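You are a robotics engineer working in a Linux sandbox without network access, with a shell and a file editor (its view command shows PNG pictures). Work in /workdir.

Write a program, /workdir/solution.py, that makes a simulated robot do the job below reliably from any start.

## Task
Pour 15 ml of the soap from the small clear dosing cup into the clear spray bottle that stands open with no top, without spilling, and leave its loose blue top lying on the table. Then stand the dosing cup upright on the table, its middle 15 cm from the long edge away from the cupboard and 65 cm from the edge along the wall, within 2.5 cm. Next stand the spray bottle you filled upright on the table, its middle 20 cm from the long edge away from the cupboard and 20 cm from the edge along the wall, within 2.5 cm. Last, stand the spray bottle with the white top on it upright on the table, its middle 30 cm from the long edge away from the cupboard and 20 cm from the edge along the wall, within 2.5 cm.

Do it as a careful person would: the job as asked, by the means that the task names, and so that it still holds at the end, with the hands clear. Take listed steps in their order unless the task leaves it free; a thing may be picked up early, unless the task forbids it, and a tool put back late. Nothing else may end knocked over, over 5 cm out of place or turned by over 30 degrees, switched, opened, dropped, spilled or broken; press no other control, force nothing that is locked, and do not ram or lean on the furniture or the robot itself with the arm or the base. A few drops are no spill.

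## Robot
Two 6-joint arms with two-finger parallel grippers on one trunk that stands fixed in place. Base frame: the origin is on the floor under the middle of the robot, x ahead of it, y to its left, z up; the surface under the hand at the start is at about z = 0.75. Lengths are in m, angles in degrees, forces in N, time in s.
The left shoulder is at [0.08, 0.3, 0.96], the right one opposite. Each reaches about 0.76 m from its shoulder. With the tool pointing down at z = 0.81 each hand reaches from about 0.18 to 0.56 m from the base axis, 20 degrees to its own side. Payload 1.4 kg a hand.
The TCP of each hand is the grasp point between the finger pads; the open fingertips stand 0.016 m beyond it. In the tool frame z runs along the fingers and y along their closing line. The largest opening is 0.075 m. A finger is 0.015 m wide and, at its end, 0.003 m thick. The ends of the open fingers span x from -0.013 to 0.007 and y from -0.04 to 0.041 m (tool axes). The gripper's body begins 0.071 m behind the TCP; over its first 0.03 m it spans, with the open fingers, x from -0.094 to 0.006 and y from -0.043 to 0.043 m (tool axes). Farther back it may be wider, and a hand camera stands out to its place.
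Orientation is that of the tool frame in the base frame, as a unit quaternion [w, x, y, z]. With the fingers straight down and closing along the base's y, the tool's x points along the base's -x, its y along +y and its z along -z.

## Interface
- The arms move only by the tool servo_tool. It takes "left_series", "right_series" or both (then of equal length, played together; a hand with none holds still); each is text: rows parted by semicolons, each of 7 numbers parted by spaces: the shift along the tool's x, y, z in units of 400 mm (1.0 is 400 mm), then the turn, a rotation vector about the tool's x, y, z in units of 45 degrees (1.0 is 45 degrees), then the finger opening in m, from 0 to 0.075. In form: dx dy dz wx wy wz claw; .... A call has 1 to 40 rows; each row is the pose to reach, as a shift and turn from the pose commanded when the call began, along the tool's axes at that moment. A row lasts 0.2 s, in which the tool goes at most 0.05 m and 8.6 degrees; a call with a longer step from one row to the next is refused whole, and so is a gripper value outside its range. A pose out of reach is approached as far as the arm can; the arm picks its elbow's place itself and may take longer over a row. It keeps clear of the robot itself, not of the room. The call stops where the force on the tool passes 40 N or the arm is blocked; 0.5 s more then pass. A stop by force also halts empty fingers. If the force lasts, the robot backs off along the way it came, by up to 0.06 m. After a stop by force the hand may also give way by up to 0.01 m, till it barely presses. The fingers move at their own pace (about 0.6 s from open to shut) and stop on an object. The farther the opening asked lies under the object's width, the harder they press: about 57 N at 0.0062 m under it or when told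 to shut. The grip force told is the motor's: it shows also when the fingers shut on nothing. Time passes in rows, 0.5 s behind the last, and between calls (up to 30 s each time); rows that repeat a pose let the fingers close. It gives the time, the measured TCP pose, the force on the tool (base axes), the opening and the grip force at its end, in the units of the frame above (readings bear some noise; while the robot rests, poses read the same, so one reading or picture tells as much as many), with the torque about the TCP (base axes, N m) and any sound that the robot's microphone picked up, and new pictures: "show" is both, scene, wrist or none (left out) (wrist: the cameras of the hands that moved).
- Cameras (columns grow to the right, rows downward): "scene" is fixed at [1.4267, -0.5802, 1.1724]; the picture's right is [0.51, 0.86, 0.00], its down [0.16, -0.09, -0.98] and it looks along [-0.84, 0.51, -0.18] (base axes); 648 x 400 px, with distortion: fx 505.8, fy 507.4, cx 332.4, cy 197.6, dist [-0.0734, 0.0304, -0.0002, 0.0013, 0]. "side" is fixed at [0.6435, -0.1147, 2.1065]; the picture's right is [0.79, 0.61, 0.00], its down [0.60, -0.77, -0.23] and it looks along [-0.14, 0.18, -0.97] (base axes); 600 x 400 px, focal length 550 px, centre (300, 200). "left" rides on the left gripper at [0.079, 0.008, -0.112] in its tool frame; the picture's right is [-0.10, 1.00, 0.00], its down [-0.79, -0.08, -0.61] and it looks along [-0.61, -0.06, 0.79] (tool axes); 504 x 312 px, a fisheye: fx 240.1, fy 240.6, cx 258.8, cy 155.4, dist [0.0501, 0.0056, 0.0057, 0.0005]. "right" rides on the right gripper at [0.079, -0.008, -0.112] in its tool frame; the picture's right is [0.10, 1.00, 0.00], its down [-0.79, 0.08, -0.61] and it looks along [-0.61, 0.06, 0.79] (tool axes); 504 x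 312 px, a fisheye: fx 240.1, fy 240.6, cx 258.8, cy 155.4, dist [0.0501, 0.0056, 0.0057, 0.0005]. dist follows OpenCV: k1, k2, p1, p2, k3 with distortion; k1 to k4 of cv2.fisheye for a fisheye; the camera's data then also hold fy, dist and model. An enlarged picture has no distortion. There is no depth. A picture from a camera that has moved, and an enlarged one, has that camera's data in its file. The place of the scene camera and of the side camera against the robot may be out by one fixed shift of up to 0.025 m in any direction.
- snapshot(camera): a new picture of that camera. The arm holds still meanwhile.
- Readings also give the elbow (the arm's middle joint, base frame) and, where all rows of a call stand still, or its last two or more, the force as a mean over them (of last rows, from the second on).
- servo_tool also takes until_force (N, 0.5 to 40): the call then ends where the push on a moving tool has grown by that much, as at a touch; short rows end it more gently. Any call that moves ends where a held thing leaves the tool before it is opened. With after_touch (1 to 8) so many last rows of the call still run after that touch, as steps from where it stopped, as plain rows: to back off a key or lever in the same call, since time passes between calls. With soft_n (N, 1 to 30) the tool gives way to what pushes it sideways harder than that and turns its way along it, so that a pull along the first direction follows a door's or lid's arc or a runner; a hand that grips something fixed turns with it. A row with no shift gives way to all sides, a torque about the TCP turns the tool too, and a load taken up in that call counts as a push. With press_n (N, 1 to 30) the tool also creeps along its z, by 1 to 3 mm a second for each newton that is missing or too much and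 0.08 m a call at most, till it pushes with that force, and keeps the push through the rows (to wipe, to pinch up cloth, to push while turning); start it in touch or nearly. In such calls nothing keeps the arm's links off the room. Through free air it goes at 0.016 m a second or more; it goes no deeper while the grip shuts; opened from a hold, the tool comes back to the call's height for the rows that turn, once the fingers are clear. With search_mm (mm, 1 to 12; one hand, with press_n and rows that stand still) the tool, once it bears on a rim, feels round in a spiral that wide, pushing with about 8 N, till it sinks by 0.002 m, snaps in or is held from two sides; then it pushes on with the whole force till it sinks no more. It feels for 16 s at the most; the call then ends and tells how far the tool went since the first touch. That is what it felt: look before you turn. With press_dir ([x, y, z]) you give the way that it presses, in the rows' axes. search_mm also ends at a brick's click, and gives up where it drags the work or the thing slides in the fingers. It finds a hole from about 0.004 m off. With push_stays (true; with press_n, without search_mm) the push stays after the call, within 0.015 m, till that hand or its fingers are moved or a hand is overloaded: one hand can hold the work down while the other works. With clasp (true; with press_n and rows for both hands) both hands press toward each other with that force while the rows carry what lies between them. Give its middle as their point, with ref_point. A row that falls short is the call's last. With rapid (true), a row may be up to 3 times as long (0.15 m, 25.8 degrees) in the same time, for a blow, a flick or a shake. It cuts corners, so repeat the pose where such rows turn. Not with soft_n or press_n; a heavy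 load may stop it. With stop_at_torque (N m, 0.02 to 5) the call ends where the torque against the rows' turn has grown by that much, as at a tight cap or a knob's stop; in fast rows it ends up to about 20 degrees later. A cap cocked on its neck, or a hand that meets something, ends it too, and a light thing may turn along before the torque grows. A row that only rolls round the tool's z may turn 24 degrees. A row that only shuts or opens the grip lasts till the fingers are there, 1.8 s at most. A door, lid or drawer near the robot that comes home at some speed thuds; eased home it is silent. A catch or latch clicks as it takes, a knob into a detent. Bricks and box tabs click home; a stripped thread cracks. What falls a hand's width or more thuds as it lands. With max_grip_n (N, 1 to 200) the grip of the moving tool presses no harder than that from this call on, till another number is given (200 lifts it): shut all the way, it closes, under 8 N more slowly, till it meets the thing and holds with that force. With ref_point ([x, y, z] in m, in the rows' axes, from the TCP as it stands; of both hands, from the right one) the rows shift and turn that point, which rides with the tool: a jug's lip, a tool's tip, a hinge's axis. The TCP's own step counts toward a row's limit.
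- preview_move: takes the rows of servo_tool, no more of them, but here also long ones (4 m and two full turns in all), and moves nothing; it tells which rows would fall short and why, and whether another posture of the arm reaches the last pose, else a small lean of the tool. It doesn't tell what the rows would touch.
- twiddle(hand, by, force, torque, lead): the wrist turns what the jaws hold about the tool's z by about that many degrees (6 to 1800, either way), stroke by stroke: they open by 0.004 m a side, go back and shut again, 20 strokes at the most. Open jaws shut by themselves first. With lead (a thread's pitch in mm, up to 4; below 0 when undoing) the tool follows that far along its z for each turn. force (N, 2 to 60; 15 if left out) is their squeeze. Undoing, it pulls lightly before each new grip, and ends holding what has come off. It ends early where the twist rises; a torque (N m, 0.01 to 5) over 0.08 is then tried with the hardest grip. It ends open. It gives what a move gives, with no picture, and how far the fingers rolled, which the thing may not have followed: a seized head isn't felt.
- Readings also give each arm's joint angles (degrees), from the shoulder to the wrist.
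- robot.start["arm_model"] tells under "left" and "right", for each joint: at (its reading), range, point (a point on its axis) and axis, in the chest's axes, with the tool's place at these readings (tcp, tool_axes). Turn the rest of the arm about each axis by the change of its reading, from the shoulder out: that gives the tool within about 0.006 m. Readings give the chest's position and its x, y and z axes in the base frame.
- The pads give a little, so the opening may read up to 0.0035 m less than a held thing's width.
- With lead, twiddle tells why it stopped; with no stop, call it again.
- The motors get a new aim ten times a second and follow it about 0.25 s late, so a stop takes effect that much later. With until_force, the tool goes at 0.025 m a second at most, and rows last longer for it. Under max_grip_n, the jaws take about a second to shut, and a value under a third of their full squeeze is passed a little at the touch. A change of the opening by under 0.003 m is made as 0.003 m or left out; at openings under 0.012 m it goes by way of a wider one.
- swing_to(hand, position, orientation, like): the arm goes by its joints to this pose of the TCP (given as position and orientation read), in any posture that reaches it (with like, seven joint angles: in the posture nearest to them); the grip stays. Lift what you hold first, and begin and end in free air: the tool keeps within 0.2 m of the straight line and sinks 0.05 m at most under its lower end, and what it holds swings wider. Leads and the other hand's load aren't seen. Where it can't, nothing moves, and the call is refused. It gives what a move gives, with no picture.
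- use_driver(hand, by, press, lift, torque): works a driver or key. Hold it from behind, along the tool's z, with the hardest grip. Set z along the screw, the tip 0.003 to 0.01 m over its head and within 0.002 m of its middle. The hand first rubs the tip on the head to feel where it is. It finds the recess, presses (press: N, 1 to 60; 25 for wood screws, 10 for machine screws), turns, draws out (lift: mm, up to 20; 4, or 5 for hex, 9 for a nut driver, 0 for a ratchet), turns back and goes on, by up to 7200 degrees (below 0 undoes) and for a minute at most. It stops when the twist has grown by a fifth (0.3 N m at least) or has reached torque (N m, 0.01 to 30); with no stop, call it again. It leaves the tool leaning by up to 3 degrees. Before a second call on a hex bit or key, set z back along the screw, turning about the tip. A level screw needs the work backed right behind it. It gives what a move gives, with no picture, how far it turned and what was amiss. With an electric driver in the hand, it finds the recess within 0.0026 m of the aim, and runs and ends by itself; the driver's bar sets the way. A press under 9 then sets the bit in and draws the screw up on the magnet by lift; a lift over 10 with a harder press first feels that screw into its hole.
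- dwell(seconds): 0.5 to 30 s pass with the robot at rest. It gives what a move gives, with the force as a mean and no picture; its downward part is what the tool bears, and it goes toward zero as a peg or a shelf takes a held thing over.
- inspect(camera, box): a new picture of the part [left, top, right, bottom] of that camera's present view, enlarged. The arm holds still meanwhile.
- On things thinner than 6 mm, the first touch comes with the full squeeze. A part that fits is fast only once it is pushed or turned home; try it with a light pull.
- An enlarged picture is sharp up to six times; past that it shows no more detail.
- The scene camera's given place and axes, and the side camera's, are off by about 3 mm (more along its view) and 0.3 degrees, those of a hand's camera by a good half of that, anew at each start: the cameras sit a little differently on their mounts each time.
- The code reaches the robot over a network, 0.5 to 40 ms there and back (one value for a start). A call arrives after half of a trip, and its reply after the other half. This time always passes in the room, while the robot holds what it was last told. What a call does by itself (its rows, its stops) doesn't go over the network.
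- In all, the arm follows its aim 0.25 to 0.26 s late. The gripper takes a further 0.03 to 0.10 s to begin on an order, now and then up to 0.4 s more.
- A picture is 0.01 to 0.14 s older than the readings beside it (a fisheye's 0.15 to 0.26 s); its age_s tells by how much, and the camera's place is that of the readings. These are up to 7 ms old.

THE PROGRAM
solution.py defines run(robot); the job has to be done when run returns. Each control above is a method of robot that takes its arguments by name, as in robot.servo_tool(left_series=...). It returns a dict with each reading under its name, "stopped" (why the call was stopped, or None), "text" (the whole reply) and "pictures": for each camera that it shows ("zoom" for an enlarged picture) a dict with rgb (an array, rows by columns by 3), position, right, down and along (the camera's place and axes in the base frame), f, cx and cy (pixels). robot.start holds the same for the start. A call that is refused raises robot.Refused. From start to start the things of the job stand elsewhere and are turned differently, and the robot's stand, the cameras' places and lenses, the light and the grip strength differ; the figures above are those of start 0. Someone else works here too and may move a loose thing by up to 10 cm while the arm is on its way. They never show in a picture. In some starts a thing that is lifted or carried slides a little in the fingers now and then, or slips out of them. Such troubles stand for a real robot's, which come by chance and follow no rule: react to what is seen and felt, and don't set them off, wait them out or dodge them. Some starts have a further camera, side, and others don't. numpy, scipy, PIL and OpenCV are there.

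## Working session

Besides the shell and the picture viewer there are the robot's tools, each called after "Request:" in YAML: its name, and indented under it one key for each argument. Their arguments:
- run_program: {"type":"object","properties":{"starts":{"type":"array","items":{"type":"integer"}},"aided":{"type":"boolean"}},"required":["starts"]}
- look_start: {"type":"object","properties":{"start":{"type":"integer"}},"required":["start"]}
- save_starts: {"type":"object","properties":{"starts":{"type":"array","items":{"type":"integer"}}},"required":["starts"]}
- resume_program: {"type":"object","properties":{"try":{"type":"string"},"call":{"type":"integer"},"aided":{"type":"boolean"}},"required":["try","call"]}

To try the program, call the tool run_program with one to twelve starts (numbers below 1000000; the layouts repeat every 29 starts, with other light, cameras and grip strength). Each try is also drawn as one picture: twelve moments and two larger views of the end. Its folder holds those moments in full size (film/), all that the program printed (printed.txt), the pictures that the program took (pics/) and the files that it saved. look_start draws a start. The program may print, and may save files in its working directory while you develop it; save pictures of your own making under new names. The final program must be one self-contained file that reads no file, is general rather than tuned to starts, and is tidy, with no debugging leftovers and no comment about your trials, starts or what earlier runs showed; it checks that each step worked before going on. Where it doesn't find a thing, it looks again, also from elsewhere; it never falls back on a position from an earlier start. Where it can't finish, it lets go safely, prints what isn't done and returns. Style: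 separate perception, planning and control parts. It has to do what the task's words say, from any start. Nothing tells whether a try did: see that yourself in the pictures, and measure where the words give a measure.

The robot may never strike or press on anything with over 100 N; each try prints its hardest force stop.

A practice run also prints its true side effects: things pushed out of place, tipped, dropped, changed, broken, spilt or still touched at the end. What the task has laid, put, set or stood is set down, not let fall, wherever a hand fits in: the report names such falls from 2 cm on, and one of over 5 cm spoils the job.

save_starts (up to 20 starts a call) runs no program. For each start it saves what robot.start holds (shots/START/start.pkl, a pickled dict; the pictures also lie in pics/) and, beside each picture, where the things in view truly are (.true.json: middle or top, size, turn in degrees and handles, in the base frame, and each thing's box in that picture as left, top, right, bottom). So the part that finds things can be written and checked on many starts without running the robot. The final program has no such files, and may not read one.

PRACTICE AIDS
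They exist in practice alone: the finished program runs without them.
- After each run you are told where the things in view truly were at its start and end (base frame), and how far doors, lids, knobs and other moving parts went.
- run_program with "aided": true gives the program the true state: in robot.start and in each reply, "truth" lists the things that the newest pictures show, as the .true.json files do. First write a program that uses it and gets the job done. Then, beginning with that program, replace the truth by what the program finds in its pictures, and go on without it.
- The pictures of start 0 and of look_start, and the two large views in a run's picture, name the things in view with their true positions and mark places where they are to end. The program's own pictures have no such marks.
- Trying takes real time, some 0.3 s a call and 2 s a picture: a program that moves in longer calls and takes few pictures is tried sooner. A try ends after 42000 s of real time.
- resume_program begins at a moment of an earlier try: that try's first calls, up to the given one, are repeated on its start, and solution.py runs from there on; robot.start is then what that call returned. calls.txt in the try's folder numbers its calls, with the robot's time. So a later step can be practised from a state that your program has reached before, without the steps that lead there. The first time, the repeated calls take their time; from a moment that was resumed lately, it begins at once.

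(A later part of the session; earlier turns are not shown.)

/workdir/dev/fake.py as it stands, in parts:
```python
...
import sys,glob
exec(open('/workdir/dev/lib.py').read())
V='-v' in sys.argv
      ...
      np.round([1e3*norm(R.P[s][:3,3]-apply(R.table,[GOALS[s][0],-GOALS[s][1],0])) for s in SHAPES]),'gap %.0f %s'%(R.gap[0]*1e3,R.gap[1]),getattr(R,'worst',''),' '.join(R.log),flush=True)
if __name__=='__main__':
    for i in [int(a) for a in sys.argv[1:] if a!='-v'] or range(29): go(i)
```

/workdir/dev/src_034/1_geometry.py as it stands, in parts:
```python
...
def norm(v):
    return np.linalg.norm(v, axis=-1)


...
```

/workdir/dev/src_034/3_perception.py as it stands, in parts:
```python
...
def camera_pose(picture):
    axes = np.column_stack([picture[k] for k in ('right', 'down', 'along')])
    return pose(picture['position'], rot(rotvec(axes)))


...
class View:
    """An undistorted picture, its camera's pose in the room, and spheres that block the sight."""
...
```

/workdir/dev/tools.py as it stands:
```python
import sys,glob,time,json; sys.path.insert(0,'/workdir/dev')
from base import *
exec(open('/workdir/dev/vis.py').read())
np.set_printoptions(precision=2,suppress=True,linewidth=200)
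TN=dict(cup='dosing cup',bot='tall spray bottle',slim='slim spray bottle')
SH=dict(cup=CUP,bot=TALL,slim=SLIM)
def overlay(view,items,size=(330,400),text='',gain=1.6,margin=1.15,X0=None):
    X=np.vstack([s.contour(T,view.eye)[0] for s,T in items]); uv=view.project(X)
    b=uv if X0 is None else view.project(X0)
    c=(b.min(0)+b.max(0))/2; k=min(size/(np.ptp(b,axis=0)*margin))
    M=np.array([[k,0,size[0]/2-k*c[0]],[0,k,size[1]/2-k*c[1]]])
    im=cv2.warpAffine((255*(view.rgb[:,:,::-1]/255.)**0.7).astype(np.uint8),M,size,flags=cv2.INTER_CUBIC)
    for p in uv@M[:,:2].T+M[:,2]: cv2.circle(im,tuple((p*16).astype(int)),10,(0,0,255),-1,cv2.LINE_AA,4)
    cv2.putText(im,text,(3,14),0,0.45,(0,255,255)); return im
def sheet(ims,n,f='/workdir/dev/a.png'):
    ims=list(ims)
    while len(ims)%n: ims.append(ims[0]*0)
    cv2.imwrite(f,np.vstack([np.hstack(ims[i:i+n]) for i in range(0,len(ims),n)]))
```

Request:
run_program:
  starts: [377,378,379,380,381,382,383,384,385,386,387,388]

```text
start 377: the program ran to its end; ended at 240 s after 296 calls; force stops 0; side effects: none; picture: runs/034_start377/film.png
truly, at the start (base frame, m): dosing cup middle [0.666, -0.089, 0.774], turned 141.0 degrees; tall spray bottle middle [0.491, 0.129, 0.803], turned 5.0 degrees; table top top [0.75, -0.125, 0.75], turned 0.0 degrees; slim spray bottle middle [0.55, 0.17, 0.795], turned 0.0 degrees; white spray button middle [0.55, 0.17, 0.859], slid to -0.0 (shut 0.0, open 0.005); spray hood middle [0.55, 0.17, 0.856], turned 0.0 degrees; spray top middle [0.55, 0.17, 0.803], turned 0.0 degrees; jar lid middle [0.64, -0.3, 0.779], turned 0.0 degrees; travel jar middle [0.64, -0.3, 0.766], turned 0.0 degrees; bottle cap middle [0.65, -0.43, 0.831], turned -85.0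 degrees; medium travel bottle middle [0.65, -0.43, 0.793], turned -85.0 degrees; spray top middle [0.7, 0.182, 0.762], turned 0.0 degrees; bottle cap middle [0.74, -0.435, 0.831], turned -95.0 degrees; blue spray button middle [0.7, 0.119, 0.762], slid to -0.0 (shut 0.0, open 0.005); medium travel bottle middle [0.74, -0.435, 0.793], turned -95.0 degrees; sponge middle [0.77, -0.3, 0.766]
truly, at the end (base frame, m): dosing cup middle [0.438, -0.149, 0.774], turned 170.0 degrees; tall spray bottle middle [0.486, 0.302, 0.803], turned 28.0 degrees; table top top [0.75, -0.125, 0.75], turned 0.0 degrees; slim spray bottle middle [0.585, 0.301, 0.795], turned -7.0 degrees; white spray button middle [0.585, 0.301, 0.859], slid to -0.0 (shut 0.0, open 0.005); spray hood middle [0.585, 0.301, 0.856], turned -7.0 degrees; spray top middle [0.585, 0.301, 0.803], turned -7.0 degrees; jar lid middle [0.64, -0.3, 0.779], turned 0.0 degrees; travel jar middle [0.64, -0.3, 0.766], turned 0.0 degrees; bottle cap middle [0.65, -0.43, 0.831], turned -85.0 degrees; medium travel bottle middle [0.65, -0.43, 0.793], turned -85.0 degrees; spray top middle [0.7, 0.182, 0.762], turned 0.0 degrees
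truly, parts that move: white spray button slides from 0 (shut) to 5 (open) mm: -0 at the start, -0 to -0 on the way, -0 at the end; blue spray button slides from 0 (shut) to 5 (open) mm: -0 at the start, -0 to -0 on the way, -0 at the end; pump swivel turns from 0 (shut) to 360 (open) degrees: 0 at the start, 0 to 0 on the way, 0 at the end; soap pump slides from 0 (shut) to 11 (open) mm: -0 at the start, -0 to -0 on the way, -0 at the end
The cup has given 14.6 ml, and the bottle shows 14.5 ml.
Done.

start 378: the program ran to its end; ended at 210 s after 243 calls; force stops 0; side effects: none; picture: runs/034_start378/film.png
truly, at the start (base frame, m): dosing cup middle [0.554, -0.041, 0.774], turned -36.0 degrees; tall spray bottle middle [0.392, 0.096, 0.803], turned 92.0 degrees; table top top [0.75, -0.175, 0.75], turned 0.0 degrees; slim spray bottle middle [0.55, 0.12, 0.795], turned 0.0 degrees; white spray button middle [0.55, 0.12, 0.859], slid to -0.0 (shut 0.0, open 0.005); spray hood middle [0.55, 0.12, 0.856], turned 0.0 degrees; spray top middle [0.55, 0.12, 0.803], turned 0.0 degrees; jar lid middle [0.64, -0.35, 0.779], turned 0.0 degrees; travel jar middle [0.64, -0.35, 0.766], turned 0.0 degrees; bottle cap middle [0.65, -0.48, 0.831], turned -85.0 degrees; medium travel bottle middle [0.65, -0.48, 0.793], turned -85.0 degrees; spray top middle [0.7, 0.132, 0.762], turned 0.0 degrees; bottle cap middle [0.74, -0.485, 0.831], turned -95.0 degrees; sponge middle [0.77, -0.35, 0.766]; blue spray button middle [0.7, 0.069, 0.762], slid to -0.0 (shut 0.0, open 0.005); medium travel bottle middle [0.74, -0.485, 0.793], turned -95.0 degrees
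truly, at the end (base frame, m): dosing cup middle [0.439, -0.2, 0.774], turned -71.0 degrees; tall spray bottle middle [0.489, 0.25, 0.803], turned 69.0 degrees; table top top [0.75, -0.175, 0.75], turned 0.0 degrees; slim spray bottle middle [0.587, 0.249, 0.795], turned 47.0 degrees; white spray button middle [0.587, 0.249, 0.859], slid to -0.0 (shut 0.0, open 0.005); spray hood middle [0.587, 0.249, 0.856], turned 47.0 degrees; spray top middle [0.587, 0.249, 0.803], turned 47.0 degrees; jar lid middle [0.64, -0.35, 0.779], turned 0.0 degrees; travel jar middle [0.64, -0.35, 0.766], turned 0.0 degrees; bottle cap middle [0.65, -0.48, 0.831], turned -85.0 degrees; medium travel bottle middle [0.65, -0.48, 0.793], turned -85.0 degrees
truly, parts that move: white spray button slides from 0 (shut) to 5 (open) mm: -0 at the start, -0 to -0 on the way, -0 at the end; blue spray button slides from 0 (shut) to 5 (open) mm: -0 at the start, -0 to -0 on the way, -0 at the end; pump swivel turns from 0 (shut) to 360 (open) degrees: 0 at the start, 0 to 0 on the way, 0 at the end; soap pump slides from 0 (shut) to 11 (open) mm: -0 at the start, -0 to -0 on the way, -0 at the end
The cup has given 14.7 ml, and the bottle shows 15.4 ml.
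Done.

start 379: the program ran to its end; ended at 303 s after 403 calls; force stops 0; side effects: none; picture: runs/034_start379/film.png
truly, at the start (base frame, m): dosing cup middle [0.593, -0.046, 0.774], turned 85.0 degrees; tall spray bottle middle [0.582, 0.026, 0.803], turned 96.0 degrees; table top top [0.8, -0.125, 0.75], turned 0.0 degrees; slim spray bottle middle [0.6, 0.17, 0.795], turned 0.0 degrees; white spray button middle [0.6, 0.17, 0.859], slid to -0.0 (shut 0.0, open 0.005); spray hood middle [0.6, 0.17, 0.856], turned 0.0 degrees; spray top middle [0.6, 0.17, 0.803], turned 0.0 degrees; jar lid middle [0.69, -0.3, 0.779], turned 0.0 degrees; travel jar middle [0.69, -0.3, 0.766], turned 0.0 degrees; bottle cap middle [0.7, -0.43, 0.831], turned -85.0 degrees; medium travel bottle middle [0.7, -0.43, 0.793], turned -85.0 degrees; spray top middle [0.75, 0.182, 0.762], turned 0.0 degrees; blue spray button middle [0.75, 0.119, 0.762], slid to -0.0 (shut 0.0, open 0.005); bottle cap middle [0.79, -0.435, 0.831], turned -95.0 degrees; medium travel bottle middle [0.79, -0.435, 0.793], turned -95.0 degrees; sponge middle [0.82, -0.3, 0.766]
truly, at the end (base frame, m): dosing cup middle [0.486, -0.146, 0.774], turned 62.0 degrees; tall spray bottle middle [0.537, 0.306, 0.803], turned 128.0 degrees; table top top [0.8, -0.125, 0.75], turned 0.0 degrees; slim spray bottle middle [0.635, 0.304, 0.795], turned 39.0 degrees; white spray button middle [0.635, 0.304, 0.859], slid to -0.0 (shut 0.0, open 0.005); spray hood middle [0.635, 0.304, 0.856], turned 39.0 degrees; spray top middle [0.635, 0.304, 0.803], turned 39.0 degrees; jar lid middle [0.69, -0.3, 0.779], turned 0.0 degrees; travel jar middle [0.69, -0.3, 0.766], turned 0.0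 degrees; bottle cap middle [0.7, -0.43, 0.831], turned -85.0 degrees; medium travel bottle middle [0.7, -0.43, 0.793], turned -85.0 degrees
truly, parts that move: white spray button slides from 0 (shut) to 5 (open) mm: -0 at the start, -0 to -0 on the way, -0 at the end; blue spray button slides from 0 (shut) to 5 (open) mm: -0 at the start, -0 to -0 on the way, -0 at the end; pump swivel turns from 0 (shut) to 360 (open) degrees: 0 at the start, 0 to 0 on the way, 0 at the end; soap pump slides from 0 (shut) to 11 (open) mm: -0 at the start, -0 to -0 on the way, -0 at the end
Starting over: the right arm does not reach that far.
The cup has given 14.9 ml, and the bottle shows 8.4 ml.
Done.

start 380: the program ran to its end; ended at 201 s after 265 calls; force stops 0; side effects: none; picture: runs/034_start380/film.png
truly, at the start (base frame, m): dosing cup middle [0.575, -0.212, 0.774], turned -147.0 degrees; tall spray bottle middle [0.453, 0.02, 0.803], turned -23.0 degrees; table top top [0.7, -0.175, 0.75], turned 0.0 degrees; slim spray bottle middle [0.5, 0.12, 0.795], turned 0.0 degrees; white spray button middle [0.5, 0.12, 0.859], slid to -0.0 (shut 0.0, open 0.005); spray hood middle [0.5, 0.12, 0.856], turned 0.0 degrees; spray top middle [0.5, 0.12, 0.803], turned 0.0 degrees; jar lid middle [0.59, -0.35, 0.779], turned 0.0 degrees; travel jar middle [0.59, -0.35, 0.766], turned 0.0 degrees; bottle cap middle [0.6, -0.48, 0.831], turned -85.0 degrees; medium travel bottle middle [0.6, -0.48, 0.793], turned -85.0 degrees; spray top middle [0.65, 0.132, 0.762], turned 0.0 degrees; sponge middle [0.72, -0.35, 0.766]; bottle cap middle [0.69, -0.485, 0.831], turned -95.0 degrees; medium travel bottle middle [0.69, -0.485, 0.793], turned -95.0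 degrees; blue spray button middle [0.65, 0.069, 0.762], slid to -0.0 (shut 0.0, open 0.005)
truly, at the end (base frame, m): dosing cup middle [0.388, -0.198, 0.774], turned 178.0 degrees; tall spray bottle middle [0.432, 0.25, 0.803], turned 1.0 degrees; table top top [0.7, -0.175, 0.75], turned 0.0 degrees; slim spray bottle middle [0.535, 0.251, 0.795], turned 47.0 degrees; white spray button middle [0.535, 0.251, 0.859], slid to -0.0 (shut 0.0, open 0.005); spray hood middle [0.535, 0.251, 0.856], turned 47.0 degrees; spray top middle [0.535, 0.251, 0.803], turned 47.0 degrees; jar lid middle [0.59, -0.35, 0.779], turned 0.0 degrees; travel jar middle [0.59, -0.35, 0.766], turned 0.0 degrees; bottle cap middle [0.6, -0.48, 0.831], turned -85.0 degrees; medium travel bottle middle [0.6, -0.48, 0.793], turned -85.0 degrees; spray top middle [0.65, 0.132, 0.762], turned 0.0 degrees; blue spray button middle [0.65, 0.069, 0.762], slid to -0.0 (shut 0.0, open 0.005); bottle cap middle [0.69, -0.485, 0.831], turned -95.0 degrees; sponge middle [0.72, -0.35, 0.766]
truly, parts that move: white spray button slides from 0 (shut) to 5 (open) mm: -0 at the start, -0 to -0 on the way, -0 at the end; blue spray button slides from 0 (shut) to 5 (open) mm: -0 at the start, -0 to -0 on the way, -0 at the end; pump swivel turns from 0 (shut) to 360 (open) degrees: 0 at the start, 0 to 0 on the way, 0 at the end; soap pump slides from 0 (shut) to 11 (open) mm: -0 at the start, -0 to -0 on the way, -0 at the end
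The cup has given 14.6 ml, and the bottle shows 15.3 ml.
Done.

start 381: the program ran to its end; ended at 256 s after 339 calls; force stops 0; side effects: none; picture: runs/034_start381/film.png
truly, at the start (base frame, m): dosing cup middle [0.576, -0.175, 0.774], turned 179.0 degrees; tall spray bottle middle [0.453, 0.04, 0.803], turned 60.0 degrees; table top top [0.8, -0.125, 0.75], turned 0.0 degrees; slim spray bottle middle [0.6, 0.17, 0.795], turned 0.0 degrees; white spray button middle [0.6, 0.17, 0.859], slid to -0.0 (shut 0.0, open 0.005); spray hood middle [0.6, 0.17, 0.856], turned 0.0 degrees; spray top middle [0.6, 0.17, 0.803], turned 0.0 degrees; jar lid middle [0.69, -0.3, 0.779], turned 0.0 degrees; travel jar middle [0.69, -0.3, 0.766], turned 0.0 degrees; bottle cap middle [0.7, -0.43, 0.831], turned -85.0 degrees; medium travel bottle middle [0.7, -0.43, 0.793], turned -85.0 degrees; spray top middle [0.75, 0.182, 0.762], turned 0.0 degrees; blue spray button middle [0.75, 0.119, 0.762], slid to -0.0 (shut 0.0, open 0.005); bottle cap middle [0.79, -0.435, 0.831], turned -95.0 degrees; medium travel bottle middle [0.79, -0.435, 0.793], turned -95.0 degrees; sponge middle [0.82, -0.3, 0.766]
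truly, at the end (base frame, m): dosing cup middle [0.488, -0.15, 0.774], turned -177.0 degrees; tall spray bottle middle [0.538, 0.299, 0.803], turned 92.0 degrees; table top top [0.8, -0.125, 0.75], turned 0.0 degrees; slim spray bottle middle [0.636, 0.299, 0.795], turned 39.0 degrees; white spray button middle [0.636, 0.299, 0.859], slid to -0.0 (shut 0.0, open 0.005); spray hood middle [0.636, 0.299, 0.856], turned 39.0 degrees; spray top middle [0.636, 0.299, 0.803], turned 39.0 degrees; jar lid middle [0.69, -0.3, 0.779], turned 0.0 degrees; travel jar middle [0.69, -0.3, 0.766], turned 0.0 degrees; bottle cap middle [0.7, -0.43, 0.831], turned -85.0 degrees
truly, parts that move: white spray button slides from 0 (shut) to 5 (open) mm: -0 at the start, -0 to -0 on the way, -0 at the end; blue spray button slides from 0 (shut) to 5 (open) mm: -0 at the start, -0 to -0 on the way, -0 at the end; pump swivel turns from 0 (shut) to 360 (open) degrees: 0 at the start, 0 to 0 on the way, 0 at the end; soap pump slides from 0 (shut) to 11 (open) mm: -0 at the start, -0 to -0 on the way, -0 at the end
The cup has given 17.0 ml, and the bottle shows 16.0 ml.
Starting over: the spray bottle with the white top has slid in the fingers.
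Done.

start 382: the program ran to its end; ended at 229 s after 262 calls; force stops 0; side effects: none; picture: runs/034_start382/film.png
truly, at the start (base frame, m): dosing cup middle [0.603, -0.117, 0.774], turned -65.0 degrees; tall spray bottle middle [0.568, 0.057, 0.803], turned -78.0 degrees; table top top [0.75, -0.175, 0.75], turned 0.0 degrees; slim spray bottle middle [0.55, 0.12, 0.795], turned 0.0 degrees; white spray button middle [0.55, 0.12, 0.859], slid to -0.0 (shut 0.0, open 0.005); spray hood middle [0.55, 0.12, 0.856], turned 0.0 degrees; spray top middle [0.55, 0.12, 0.803], turned 0.0 degrees; jar lid middle [0.64, -0.35, 0.779], turned 0.0 degrees; travel jar middle [0.64, -0.35, 0.766], turned 0.0 degrees; bottle cap middle [0.65, -0.48, 0.831], turned -85.0 degrees; medium travel bottle middle [0.65, -0.48, 0.793], turned -85.0 degrees; spray top middle [0.7, 0.132, 0.762], turned 0.0 degrees; bottle cap middle [0.74, -0.485, 0.831], turned -95.0 degrees; sponge middle [0.77, -0.35, 0.766]; blue spray button middle [0.7, 0.069, 0.762], slid to -0.0 (shut 0.0, open 0.005); medium travel bottle middle [0.74, -0.485, 0.793], turned -95.0 degrees
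truly, at the end (base frame, m): dosing cup middle [0.44, -0.201, 0.774], turned -73.0 degrees; tall spray bottle middle [0.491, 0.248, 0.803], turned -94.0 degrees; table top top [0.75, -0.175, 0.75], turned 0.0 degrees; slim spray bottle middle [0.589, 0.247, 0.795], turned 31.0 degrees; white spray button middle [0.589, 0.247, 0.859], slid to -0.0 (shut 0.0, open 0.005); spray hood middle [0.589, 0.247, 0.856], turned 31.0 degrees; spray top middle [0.589, 0.247, 0.803], turned 31.0 degrees; jar lid middle [0.64, -0.35, 0.779], turned 0.0 degrees; travel jar middle [0.64, -0.35, 0.766], turned 0.0 degrees; bottle cap middle [0.65, -0.48, 0.831], turned -85.0 degrees; medium travel bottle middle [0.65, -0.48, 0.793], turned -85.0 degrees
truly, parts that move: white spray button slides from 0 (shut) to 5 (open) mm: -0 at the start, -0 to -0 on the way, -0 at the end; blue spray button slides from 0 (shut) to 5 (open) mm: -0 at the start, -0 to -0 on the way, -0 at the end; pump swivel turns from 0 (shut) to 360 (open) degrees: 0 at the start, 0 to 0 on the way, 0 at the end; soap pump slides from 0 (shut) to 11 (open) mm: -0 at the start, -0 to -0 on the way, -0 at the end
The cup has given 15.0 ml, and the bottle shows 12.2 ml.
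Done.

start 383: the program ran to its end; ended at 212 s after 278 calls; force stops 0; side effects: none; picture: runs/034_start383/film.png
truly, at the start (base frame, m): dosing cup middle [0.685, -0.054, 0.774], turned -163.0 degrees; tall spray bottle middle [0.551, 0.025, 0.803], turned 46.0 degrees; table top top [0.75, -0.125, 0.75], turned 0.0 degrees; slim spray bottle middle [0.55, 0.17, 0.795], turned 0.0 degrees; white spray button middle [0.55, 0.17, 0.859], slid to -0.0 (shut 0.0, open 0.005); spray hood middle [0.55, 0.17, 0.856], turned 0.0 degrees; spray top middle [0.55, 0.17, 0.803], turned 0.0 degrees; jar lid middle [0.64, -0.3, 0.779], turned 0.0 degrees; travel jar middle [0.64, -0.3, 0.766], turned 0.0 degrees; bottle cap middle [0.65, -0.43, 0.831], turned -85.0 degrees; medium travel bottle middle [0.65, -0.43, 0.793], turned -85.0 degrees; spray top middle [0.7, 0.182, 0.762], turned 0.0 degrees; bottle cap middle [0.74, -0.435, 0.831], turned -95.0 degrees; blue spray button middle [0.7, 0.119, 0.762], slid to -0.0 (shut 0.0, open 0.005); medium travel bottle middle [0.74, -0.435, 0.793], turned -95.0 degrees; sponge middle [0.77, -0.3, 0.766]
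truly, at the end (base frame, m): dosing cup middle [0.438, -0.15, 0.774], turned 151.0 degrees; tall spray bottle middle [0.483, 0.3, 0.803], turned 60.0 degrees; table top top [0.75, -0.125, 0.75], turned 0.0 degrees; slim spray bottle middle [0.587, 0.299, 0.795], turned -8.0 degrees; white spray button middle [0.587, 0.299, 0.859], slid to -0.0 (shut 0.0, open 0.005); spray hood middle [0.587, 0.299, 0.856], turned -8.0 degrees; spray top middle [0.587, 0.299, 0.803], turned -8.0 degrees; jar lid middle [0.64, -0.3, 0.779], turned 0.0 degrees; travel jar middle [0.64, -0.3, 0.766], turned 0.0 degrees; bottle cap middle [0.65, -0.43, 0.831], turned -85.0 degrees; medium travel bottle middle [0.65, -0.43, 0.793], turned -85.0 degrees
truly, parts that move: white spray button slides from 0 (shut) to 5 (open) mm: -0 at the start, -0 to -0 on the way, -0 at the end; blue spray button slides from 0 (shut) to 5 (open) mm: -0 at the start, -0 to -0 on the way, -0 at the end; pump swivel turns from 0 (shut) to 360 (open) degrees: 0 at the start, 0 to 0 on the way, 0 at the end; soap pump slides from 0 (shut) to 11 (open) mm: -0 at the start, -0 to -0 on the way, -0 at the end
The cup has given 14.4 ml, and the bottle shows 14.5 ml.
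Done.

start 384: the program ran to its end; ended at 210 s after 277 calls; force stops 0; side effects: none; picture: runs/034_start384/film.png
truly, at the start (base frame, m): dosing cup middle [0.64, -0.181, 0.774], turned -25.0 degrees; tall spray bottle middle [0.432, 0.128, 0.803], turned 8.0 degrees; table top top [0.75, -0.175, 0.75], turned 0.0 degrees; slim spray bottle middle [0.55, 0.12, 0.795], turned 0.0 degrees; white spray button middle [0.55, 0.12, 0.859], slid to -0.0 (shut 0.0, open 0.005); spray hood middle [0.55, 0.12, 0.856], turned 0.0 degrees; spray top middle [0.55, 0.12, 0.803], turned 0.0 degrees; jar lid middle [0.64, -0.35, 0.779], turned 0.0 degrees; travel jar middle [0.64, -0.35, 0.766], turned 0.0 degrees; bottle cap middle [0.65, -0.48, 0.831], turned -85.0 degrees; medium travel bottle middle [0.65, -0.48, 0.793], turned -85.0 degrees; spray top middle [0.7, 0.132, 0.762], turned 0.0 degrees; bottle cap middle [0.74, -0.485, 0.831], turned -95.0 degrees; sponge middle [0.77, -0.35, 0.766]; medium travel bottle middle [0.74, -0.485, 0.793], turned -95.0 degrees; blue spray button middle [0.7, 0.069, 0.762], slid to -0.0 (shut 0.0, open 0.005)
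truly, at the end (base frame, m): dosing cup middle [0.435, -0.201, 0.774], turned -55.0 degrees; tall spray bottle middle [0.487, 0.249, 0.803], turned 40.0 degrees; table top top [0.75, -0.175, 0.75], turned 0.0 degrees; slim spray bottle middle [0.585, 0.247, 0.795], turned 47.0 degrees; white spray button middle [0.585, 0.247, 0.859], slid to -0.0 (shut 0.0, open 0.005); spray hood middle [0.585, 0.247, 0.856], turned 47.0 degrees; spray top middle [0.585, 0.247, 0.803], turned 47.0 degrees; jar lid middle [0.64, -0.35, 0.779], turned 0.0 degrees; travel jar middle [0.64, -0.35, 0.766], turned 0.0 degrees; bottle cap middle [0.65, -0.48, 0.831], turned -85.0 degrees; medium travel bottle middle [0.65, -0.48, 0.793], turned -85.0 degrees
truly, parts that move: white spray button slides from 0 (shut) to 5 (open) mm: -0 at the start, -0 to -0 on the way, -0 at the end; blue spray button slides from 0 (shut) to 5 (open) mm: -0 at the start, -0 to -0 on the way, -0 at the end; pump swivel turns from 0 (shut) to 360 (open) degrees: 0 at the start, 0 to 0 on the way, 0 at the end; soap pump slides from 0 (shut) to 11 (open) mm: -0 at the start, -0 to -0 on the way, -0 at the end
The cup has given 14.0 ml, and the bottle shows 14.5 ml.
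Done.

start 385: the program ran to its end; ended at 203 s after 254 calls; force stops 0; side effects: none; picture: runs/034_start385/film.png
truly, at the start (base frame, m): dosing cup middle [0.637, 0.004, 0.774], turned 71.0 degrees; tall spray bottle middle [0.426, 0.039, 0.803], turned 163.0 degrees; table top top [0.8, -0.125, 0.75], turned 0.0 degrees; slim spray bottle middle [0.6, 0.17, 0.795], turned 0.0 degrees; white spray button middle [0.6, 0.17, 0.859], slid to -0.0 (shut 0.0, open 0.005); spray hood middle [0.6, 0.17, 0.856], turned 0.0 degrees; spray top middle [0.6, 0.17, 0.803], turned 0.0 degrees; jar lid middle [0.69, -0.3, 0.779], turned 0.0 degrees; travel jar middle [0.69, -0.3, 0.766], turned 0.0 degrees; bottle cap middle [0.7, -0.43, 0.831], turned -85.0 degrees; medium travel bottle middle [0.7, -0.43, 0.793], turned -85.0 degrees; spray top middle [0.75, 0.182, 0.762], turned 0.0 degrees; blue spray button middle [0.75, 0.119, 0.762], slid to -0.0 (shut 0.0, open 0.005); bottle cap middle [0.79, -0.435, 0.831], turned -95.0 degrees; medium travel bottle middle [0.79, -0.435, 0.793], turned -95.0 degrees; sponge middle [0.82, -0.3, 0.766]
truly, at the end (base frame, m): dosing cup middle [0.489, -0.148, 0.774], turned 56.0 degrees; tall spray bottle middle [0.537, 0.301, 0.803], turned -166.0 degrees; table top top [0.8, -0.125, 0.75], turned 0.0 degrees; slim spray bottle middle [0.639, 0.301, 0.795], turned 39.0 degrees; white spray button middle [0.639, 0.301, 0.859], slid to -0.0 (shut 0.0, open 0.005); spray hood middle [0.639, 0.301, 0.856], turned 39.0 degrees; spray top middle [0.639, 0.301, 0.803], turned 39.0 degrees; jar lid middle [0.69, -0.3, 0.779], turned 0.0 degrees; travel jar middle [0.69, -0.3, 0.766], turned 0.0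 degrees; bottle cap middle [0.7, -0.43, 0.831], turned -85.0 degrees
truly, parts that move: white spray button slides from 0 (shut) to 5 (open) mm: -0 at the start, -0 to -0 on the way, -0 at the end; blue spray button slides from 0 (shut) to 5 (open) mm: -0 at the start, -0 to -0 on the way, -0 at the end; pump swivel turns from 0 (shut) to 360 (open) degrees: 0 at the start, 0 to 0 on the way, 0 at the end; soap pump slides from 0 (shut) to 11 (open) mm: -0 at the start, -0 to -0 on the way, -0 at the end
The cup has given 14.7 ml, and the bottle shows 14.5 ml.
Done.

start 386: the program ran to its end; ended at 220 s after 242 calls; force stops 0; side effects: something was spilt; picture: runs/034_start386/film.png
truly, at the start (base frame, m): dosing cup middle [0.686, -0.122, 0.774], turned 6.0 degrees; tall spray bottle middle [0.579, -0.065, 0.803], turned -20.0 degrees; table top top [0.75, -0.175, 0.75], turned 0.0 degrees; slim spray bottle middle [0.55, 0.12, 0.795], turned 0.0 degrees; white spray button middle [0.55, 0.12, 0.859], slid to -0.0 (shut 0.0, open 0.005); spray hood middle [0.55, 0.12, 0.856], turned 0.0 degrees; spray top middle [0.55, 0.12, 0.803], turned 0.0 degrees; jar lid middle [0.64, -0.35, 0.779], turned 0.0 degrees; travel jar middle [0.64, -0.35, 0.766], turned 0.0 degrees; bottle cap middle [0.65, -0.48, 0.831], turned -85.0 degrees; medium travel bottle middle [0.65, -0.48, 0.793], turned -85.0 degrees; spray top middle [0.7, 0.132, 0.762], turned 0.0 degrees; bottle cap middle [0.74, -0.485, 0.831], turned -95.0 degrees; sponge middle [0.77, -0.35, 0.766]; medium travel bottle middle [0.74, -0.485, 0.793], turned -95.0 degrees; blue spray button middle [0.7, 0.069, 0.762], slid to -0.0 (shut 0.0, open 0.005)
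truly, at the end (base frame, m): dosing cup middle [0.437, -0.198, 0.774], turned 19.0 degrees; tall spray bottle middle [0.489, 0.25, 0.803], turned 20.0 degrees; table top top [0.75, -0.175, 0.75], turned 0.0 degrees; slim spray bottle middle [0.586, 0.25, 0.795], turned 38.0 degrees; white spray button middle [0.586, 0.25, 0.859], slid to -0.0 (shut 0.0, open 0.005); spray hood middle [0.586, 0.25, 0.856], turned 38.0 degrees; spray top middle [0.586, 0.25, 0.803], turned 38.0 degrees; jar lid middle [0.64, -0.35, 0.779], turned 0.0 degrees; travel jar middle [0.64, -0.35, 0.766], turned 0.0 degrees; bottle cap middle [0.65, -0.48, 0.831], turned -85.0 degrees; medium travel bottle middle [0.65, -0.48, 0.793], turned -85.0 degrees
truly, parts that move: white spray button slides from 0 (shut) to 5 (open) mm: -0 at the start, -0 to -0 on the way, -0 at the end; blue spray button slides from 0 (shut) to 5 (open) mm: -0 at the start, -0 to -0 on the way, -0 at the end; pump swivel turns from 0 (shut) to 360 (open) degrees: 0 at the start, 0 to 0 on the way, 0 at the end; soap pump slides from 0 (shut) to 11 (open) mm: -0 at the start, -0 to -0 on the way, -0 at the end
The cup has given 17.2 ml, and the bottle shows 13.2 ml.
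Done.

start 387: the program ran to its end; ended at 229 s after 267 calls; force stops 0; side effects: none; picture: runs/034_start387/film.png
truly, at the start (base frame, m): dosing cup middle [0.594, -0.061, 0.774], turned 76.0 degrees; tall spray bottle middle [0.551, 0.007, 0.803], turned 0.0 degrees; table top top [0.75, -0.175, 0.75], turned 0.0 degrees; slim spray bottle middle [0.55, 0.12, 0.795], turned 0.0 degrees; white spray button middle [0.55, 0.12, 0.859], slid to -0.0 (shut 0.0, open 0.005); spray hood middle [0.55, 0.12, 0.856], turned 0.0 degrees; spray top middle [0.55, 0.12, 0.803], turned 0.0 degrees; jar lid middle [0.64, -0.35, 0.779], turned 0.0 degrees; travel jar middle [0.64, -0.35, 0.766], turned 0.0 degrees; bottle cap middle [0.65, -0.48, 0.831], turned -85.0 degrees; medium travel bottle middle [0.65, -0.48, 0.793], turned -85.0 degrees; spray top middle [0.7, 0.132, 0.762], turned 0.0 degrees; bottle cap middle [0.74, -0.485, 0.831], turned -95.0 degrees; sponge middle [0.77, -0.35, 0.766]; medium travel bottle middle [0.74, -0.485, 0.793], turned -95.0 degrees; blue spray button middle [0.7, 0.069, 0.762], slid to -0.0 (shut 0.0, open 0.005)
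truly, at the end (base frame, m): dosing cup middle [0.438, -0.193, 0.774], turned -18.0 degrees; tall spray bottle middle [0.489, 0.252, 0.803], turned 0.0 degrees; table top top [0.75, -0.175, 0.75], turned 0.0 degrees; slim spray bottle middle [0.587, 0.252, 0.795], turned 39.0 degrees; white spray button middle [0.587, 0.252, 0.859], slid to -0.0 (shut 0.0, open 0.005); spray hood middle [0.587, 0.252, 0.856], turned 39.0 degrees; spray top middle [0.587, 0.252, 0.803], turned 39.0 degrees; jar lid middle [0.64, -0.35, 0.779], turned 0.0 degrees; travel jar middle [0.64, -0.35, 0.766], turned 0.0 degrees; bottle cap middle [0.65, -0.48, 0.831], turned -85.0 degrees; medium travel bottle middle [0.65, -0.48, 0.793], turned -85.0 degrees
truly, parts that move: white spray button slides from 0 (shut) to 5 (open) mm: -0 at the start, -0 to -0 on the way, -0 at the end; blue spray button slides from 0 (shut) to 5 (open) mm: -0 at the start, -0 to -0 on the way, -0 at the end; pump swivel turns from 0 (shut) to 360 (open) degrees: 0 at the start, 0 to 0 on the way, 0 at the end; soap pump slides from 0 (shut) to 11 (open) mm: -0 at the start, -0 to -0 on the way, -0 at the end
The cup has given 14.8 ml, and the bottle shows 14.5 ml.
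Done.

start 388: the program ran to its end; ended at 212 s after 263 calls; force stops 0; side effects: none; picture: runs/034_start388/film.png
truly, at the start (base frame, m): dosing cup middle [0.605, -0.063, 0.774], turned -10.0 degrees; tall spray bottle middle [0.449, 0.071, 0.803], turned -1.0 degrees; table top top [0.75, -0.125, 0.75], turned 0.0 degrees; slim spray bottle middle [0.55, 0.17, 0.795], turned 0.0 degrees; white spray button middle [0.55, 0.17, 0.859], slid to -0.0 (shut 0.0, open 0.005); spray hood middle [0.55, 0.17, 0.856], turned 0.0 degrees; spray top middle [0.55, 0.17, 0.803], turned 0.0 degrees; jar lid middle [0.64, -0.3, 0.779], turned 0.0 degrees; travel jar middle [0.64, -0.3, 0.766], turned 0.0 degrees; bottle cap middle [0.65, -0.43, 0.831], turned -85.0 degrees; medium travel bottle middle [0.65, -0.43, 0.793], turned -85.0 degrees; spray top middle [0.7, 0.182, 0.762], turned 0.0 degrees; bottle cap middle [0.74, -0.435, 0.831], turned -95.0 degrees; blue spray button middle [0.7, 0.119, 0.762], slid to -0.0 (shut 0.0, open 0.005); medium travel bottle middle [0.74, -0.435, 0.793], turned -95.0 degrees; sponge middle [0.77, -0.3, 0.766]
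truly, at the end (base frame, m): dosing cup middle [0.437, -0.151, 0.774], turned -58.0 degrees; tall spray bottle middle [0.482, 0.3, 0.803], turned 31.0 degrees; table top top [0.75, -0.125, 0.75], turned 0.0 degrees; slim spray bottle middle [0.585, 0.299, 0.795], turned 39.0 degrees; white spray button middle [0.585, 0.299, 0.859], slid to -0.0 (shut 0.0, open 0.005); spray hood middle [0.585, 0.299, 0.856], turned 39.0 degrees; spray top middle [0.585, 0.299, 0.803], turned 39.0 degrees; jar lid middle [0.64, -0.3, 0.779], turned 0.0 degrees; travel jar middle [0.64, -0.3, 0.766], turned 0.0 degrees; bottle cap middle [0.65, -0.43, 0.831], turned -85.0 degrees; medium travel bottle middle [0.65, -0.43, 0.793], turned -85.0 degrees; spray top middle [0.7, 0.182, 0.762], turned 0.0 degrees; blue spray button middle [0.7, 0.119, 0.762], slid to -0.0 (shut 0.0, open 0.005)
truly, parts that move: white spray button slides from 0 (shut) to 5 (open) mm: -0 at the start, -0 to -0 on the way, -0 at the end; blue spray button slides from 0 (shut) to 5 (open) mm: -0 at the start, -0 to -0 on the way, -0 at the end; pump swivel turns from 0 (shut) to 360 (open) degrees: 0 at the start, 0 to 0 on the way, 0 at the end; soap pump slides from 0 (shut) to 11 (open) mm: -0 at the start, -0 to -0 on the way, -0 at the end
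The cup has given 16.8 ml, and the bottle shows 15.5 ml.
Done.
```

```bash
cd /workdir && md5sum solution.py && cat dev/lib.py && ls runs/034_start386 runs/034_start386/pics | head -30 && head -c 1500 runs/034_start386/calls.txt
```

```text
b5e0e52ccf9d4affc079a56bd02fc3c7  solution.py
import sys,glob,time,json,pickle
for _f in sorted(glob.glob('/workdir/src/*.py')): exec(compile(open(_f).read(),_f,'exec'))
np.set_printoptions(precision=2,suppress=True,linewidth=200)
TN={CUP:'dosing cup',OPEN_BOTTLE:'tall spray bottle',CAPPED_BOTTLE:'slim spray bottle'}
_s=open('/workdir/dev/tools.py').read(); exec(_s[_s.index('def overlay'):])
def shot(i):
    s=pickle.load(open(f'/workdir/shots/{i}/start.pkl','rb')); T={}
    for f in glob.glob(f'/workdir/shots/{i}/pics/*.true.json'):
        for t in json.load(open(f))['things']: T[t['name']]=t
    return s,T
def plain_view(p):
    p=dict(p)
    if 'dist' in p:
        K=np.array([[p['f'],0,p['cx']],[0,p['fy'],p['cy']],[0,0,1]]); K2=K.copy(); K2[1,1]=p['f']
        m=cv2.initUndistortRectifyMap(K,p['dist'],None,K2,p['rgb'].shape[1::-1],cv2.CV_32FC1); p['rgb']=cv2.remap(p['rgb'],*m,cv2.INTER_CUBIC)
    return View(p,camera_pose(p))
SN={'cup':CUP,'bot':OPEN_BOTTLE,'slim':CAPPED_BOTTLE}
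class Run:
    def __init__(s,d):
        s.d=sorted(glob.glob(f'/workdir/runs/{d}'))[-1]; s.S=pickle.load(open(s.d+'/trace.pkl','rb'))
        s.files=sorted(glob.glob(s.d+'/pics/*_zoom.png'),key=lambda f:int(f.split('/')[-1].split('_')[0]))
    def view(s,n):
        f=s.files[n-1]; p=json.load(open(f[:-3]+'json')); p['rgb']=cv2.imread(f)[:,:,::-1]
        _,cam,eye,axes=s.S['views'][n-1]; v=View(p,pose(eye,axes)); v.cam=cam; v.n=n; return v
    def fits(s,n): return [f for f in s.S['fits'] if f[0]==n]
    def show(s,n,size=(400,440),**k):
        F=s.fits(n); return overlay(s.view(n),[(SN[f[2]],f[6]) for f in F],size,'#%d '%n+' '.join('%s %.2f'%(f[2],f[7]) for f in F),**k)
def crop(v,X,size=(400,330),txt=''):
    b=v.project(X); c=(b.min(0)+b.max(0))/2; k=min(size/np.ptp(b,axis=0))
    M=np.array([[k,0,size[0]/2-k*c[0]],[0,k,size[1]/2-k*c[1]]])
    a=cv2.warpAffine((255*(v.rgb[:,:,::-1]/255.)**0.65).astype(np.uint8),M,size,flags=cv2.INTER_CUBIC); cv2.putText(a,txt,(3,14),0,.45,(0,255,255)); return a
def ball(c,r): return c+r*np.vstack([np.eye(3),-np.eye(3)])
def reading(r,side): return pose(r[side+'_position'],Rotation.from_quat(np.roll(r[side+'_orientation'],-1)).as_matrix())
runs/034_start386:
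calls.txt
film
film.png
pics
printed.txt
solution.py

runs/034_start386/pics:
000_left.json
000_left.png
000_right.json
000_right.png
000_scene.json
000_scene.png
000_side.json
000_side.png
007_zoom.json
007_zoom.png
008_zoom.json
008_zoom.png
009_zoom.json
009_zoom.png
010_zoom.json
010_zoom.png
011_zoom.json
011_zoom.png
012_zoom.json
012_zoom.png
013_zoom.json
1 1.4 s servo_tool
2 5.5 s servo_tool
3 6.8 s servo_tool
4 10.9 s servo_tool
5 10.9 s inspect
6 10.9 s inspect
7 10.9 s inspect
8 11.0 s inspect
9 11.0 s inspect
10 11.0 s inspect
11 12.8 s inspect
12 15.5 s inspect
13 15.7 s inspect
14 16.0 s inspect
15 18.2 s inspect
16 18.3 s inspect
17 18.3 s inspect
18 18.3 s inspect
19 18.3 s inspect
20 18.4 s inspect
21 18.4 s inspect
22 18.4 s inspect
23 18.4 s inspect
24 18.4 s inspect
25 20.2 s inspect
26 22.9 s inspect
27 24.9 s inspect
28 27.4 s inspect
29 27.6 s inspect
30 27.9 s inspect
31 28.1 s inspect
32 28.1 s inspect
33 28.2 s inspect
34 28.3 s inspect
35 28.9 s inspect
36 34.6 s servo_tool
37 34.6 s inspect
38 34.8 s inspect
39 35.0 s inspect
40 35.2 s inspect
41 35.2 s inspect
42 35.3 s inspect
43 36.2 s inspect
44 36.6 s inspect
45 36.8 s inspect
46 40.3 s servo_tool
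47 40.3 s inspect
48 42.7 s servo_tool
49 42.7 s inspect
50 43.7 s servo_tool
51 44.4 s servo_tool
52 45.1 s servo_tool
53 48.2 s servo_tool
54 48.2 s inspect
55 49.8 s servo_tool
56 49.8 s inspect
57 49.8 s inspect
58 50.0 s inspect
59 50.2 s inspect
60 50.5 s inspect
61 50.6 s inspect
62 50.6 s inspect
63 50.7 s inspect
64 51.1 s inspect
65 51.2 s inspect
66 51.5 s inspect
67 54.7 s servo_tool
68 54.7 s inspect
69 58.5 s servo_tool
70 58.5 s inspect
71 58.5 s inspect
72 58.6 s inspect
73 60.6 s servo_tool
74 60.6 s inspect
75 60.6 s inspect
76 60.9 s inspect
77 61.0 s inspect
78 62.9 s servo_tool
79 63.6 s servo_tool
80 63.6 s inspect
81 63.7 s inspect
82 
```

View /workdir/runs/034_start386/film.png

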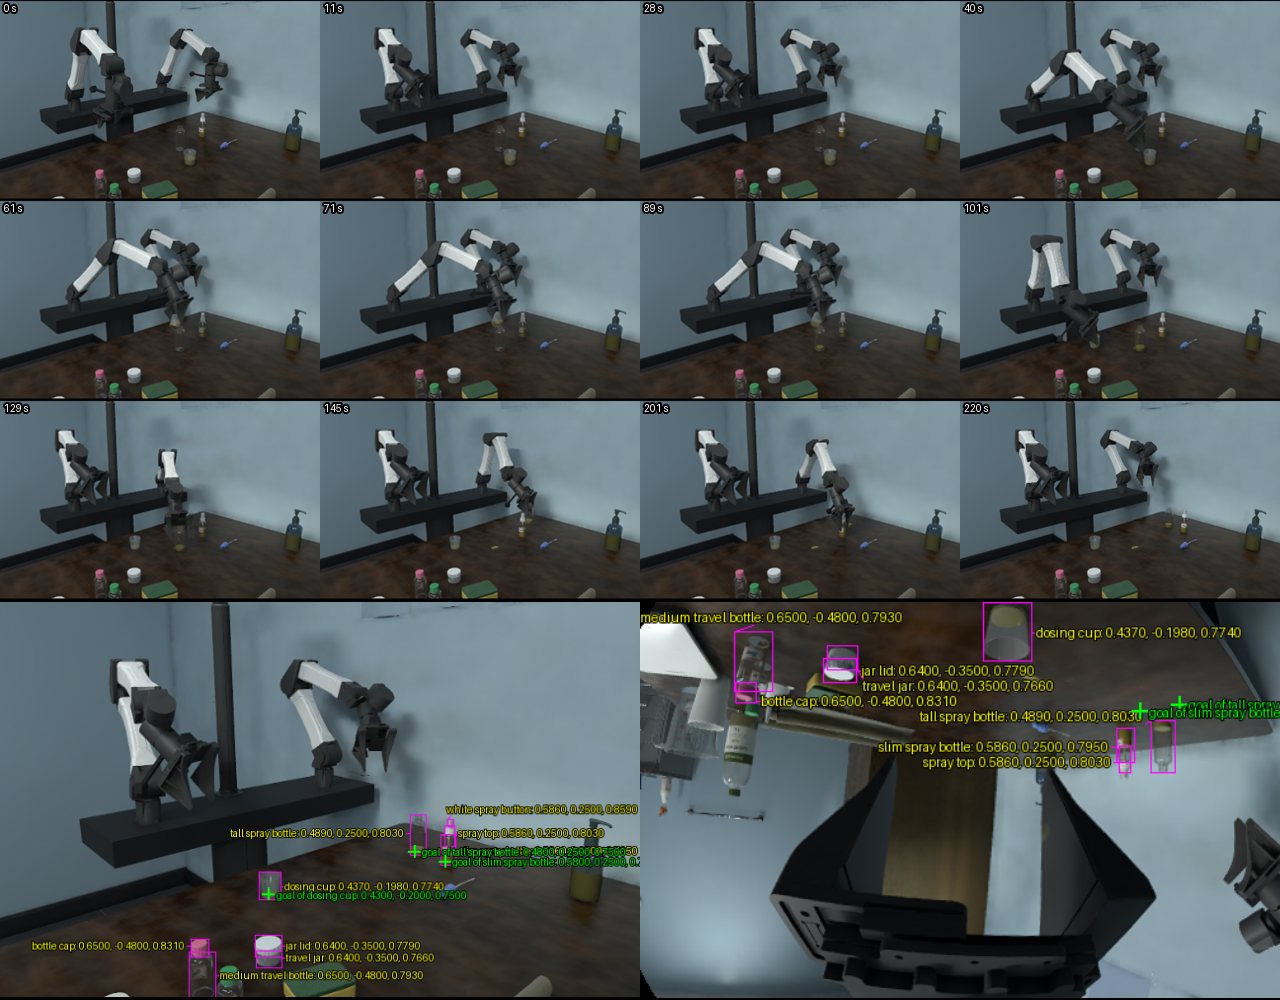

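```bash
cd /workdir/dev && cat tools.py | sed -n '/def sheet/,$p' | head -12; cat ../runs/034_start386/pics/007_zoom.json; echo; sed -n 66,140p ../runs/034_start386/calls.txt | tr '\n' ';' | sed 's/ s inspect/i/g; s/ s servo_tool/M/g'; ls ../runs/034_start386/pics/*.png | sed 's/.*\///; s/_zoom.png//' | tr '\n' ' '
```

```text
def sheet(ims,n,f='/workdir/dev/a.png'):
    ims=list(ims)
    while len(ims)%n: ims.append(ims[0]*0)
    cv2.imwrite(f,np.vstack([np.hstack(ims[i:i+n]) for i in range(0,len(ims),n)]))
{"position": [1.2608, -0.7666, 1.2292], "right": [0.6766, 0.7364, 0.0], "down": [0.1819, -0.1671, -0.969], "along": [-0.7136, 0.6556, -0.247], "f": 1368.8, "cx": 939.4, "cy": 193.3, "age_s": 0.027}
66 51.5i;67 54.7M;68 54.7i;69 58.5M;70 58.5i;71 58.5i;72 58.6i;73 60.6M;74 60.6i;75 60.6i;76 60.9i;77 61.0i;78 62.9M;79 63.6M;80 63.6i;81 63.7i;82 63.9i;83 66.0M;84 66.0i;85 66.0i;86 66.0i;87 66.3i;88 66.4i;89 68.4M;90 68.4i;91 68.4i;92 68.4i;93 68.7i;94 68.8i;95 70.9M;96 70.9i;97 70.9i;98 71.0i;99 71.0i;100 72.8M;101 72.8i;102 72.8i;103 72.8i;104 72.9i;105 74.7M;106 74.7i;107 74.7i;108 74.7i;109 74.8i;110 76.7M;111 76.7i;112 76.8i;113 76.8i;114 76.8i;115 78.6M;116 78.6i;117 78.6i;118 78.7i;119 78.7i;120 80.5M;121 80.5i;122 80.5i;123 80.5i;124 80.6i;125 82.3M;126 82.3i;127 82.3i;128 82.4i;129 82.4i;130 84.5 s dwell;131 86.8M;132 89.3 s dwell;133 94.8M;134 94.8i;135 99.3M;136 99.3i;137 99.4i;138 99.5i;139 99.7i;140 101.4M;000_left.png 000_right.png 000_scene.png 000_side.png 007 008 009 010 011 012 013 014 015 016 018 019 020 021 022 023 024 025 026 027 028 029 031 032 033 034 036 037 038 039 040 043 044 045 046 047 048 049 050 051 054 056 062 064 065 066 067 068 069 070 071 072 073 074 077 079 080 081 084 085 086 087 090 091 092 095 096 097 098 099 101 102 103 104 105 107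 108 109 110 113 114 115 116 118 119 120 121 124 125 126 127 129 130 131 132 134 135 136 137 140 141 142 143 150 152 153 154 155 158 159 161 163 167 168 169 170 171 172 173 174 175 176 177 180 181 182 183 184 185 186 187 188 190 193 196 200 201 202 203 206 207 208 211 212 214 217 220 221 222 223 224 227 228 229 230 231 232 233 234 235 237 239 243 245 246 247 248 250 251 252 255 256 258 260 264 265 266 267 268 
```

```bash
cd /workdir/dev && cat > raw.py <<'E'
"""pictures of a try without trace: raw.py RUN t0 t1 [cams] [size]"""
import sys
exec(open('/workdir/dev/lib.py').read())
class Raw:
    def __init__(s,d):
        s.d=sorted(glob.glob(f'/workdir/runs/{d}'))[-1]
        s.files=sorted(glob.glob(s.d+'/pics/*_zoom.png'),key=lambda f:int(f.split('/')[-1].split('_')[0]))
        s.calls=[(int(l.split()[0]),float(l.split()[1]),l.split()[3]) for l in open(s.d+'/calls.txt')]
        s.shots=[c for c in s.calls if c[2]=='inspect']
        s.fixed={k:np.array(json.load(open(f))['position']) for k in ('scene','side') for f in glob.glob(s.d+f'/pics/000_{k}.json')}
    def cam(s,n):
        p=json.load(open(s.files[n-1][:-3]+'json'))['position']
        for k,q in s.fixed.items():
            if norm(q-p)<.01: return k
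        return 'hand'
    def view(s,n):
        f=s.files[n-1]; p=json.load(open(f[:-3]+'json')); p['rgb']=cv2.imread(f)[:,:,::-1]
        v=View(p,camera_pose(p)); v.n=n; v.t=s.shots[n-1][1]; v.cam=s.cam(n); return v
def whole(v,size):
    h,w=v.rgb.shape[:2]; k=min(size[0]/w,size[1]/h); M=np.array([[k,0,0],[0,k,0]])
    a=cv2.warpAffine(cv2.GaussianBlur((255*(v.rgb[:,:,::-1]/255.)**0.65).astype(np.uint8),(0,0),max(.3,.4/k)),M,size,flags=cv2.INTER_CUBIC)
    cv2.putText(a,'#%d %.1f %s'%(v.n,v.t,v.cam),(3,14),0,.45,(0,255,255)); return a
if __name__=='__main__':
    r=Raw(sys.argv[1]); t0,t1=map(float,sys.argv[2:4]); cams=(sys.argv[4:5] or ['scene,side,hand'])[0].split(','); S=int((sys.argv[5:6] or [260])[0])
    ns=[n+1 for n,c in enumerate(r.shots) if t0<=c[1]<=t1 and r.cam(n+1) in cams]; print(len(r.files),len(r.shots),ns)
    sheet([whole(r.view(n),(S,S)) for n in ns],1600//S)
E
python3 raw.py 034_start386 58 95 scene,side,hand 200
```

```text
179 179 [56, 57, 58, 59, 60, 61, 62, 63, 64, 65, 66, 67, 68, 69, 70, 71, 72, 73, 74, 75, 76, 77, 78, 79, 80, 81, 82, 83, 84, 85, 86, 87, 88, 89, 90, 91, 92, 93, 94, 95, 96, 97, 98, 99, 100, 101, 102, 103, 104]
```

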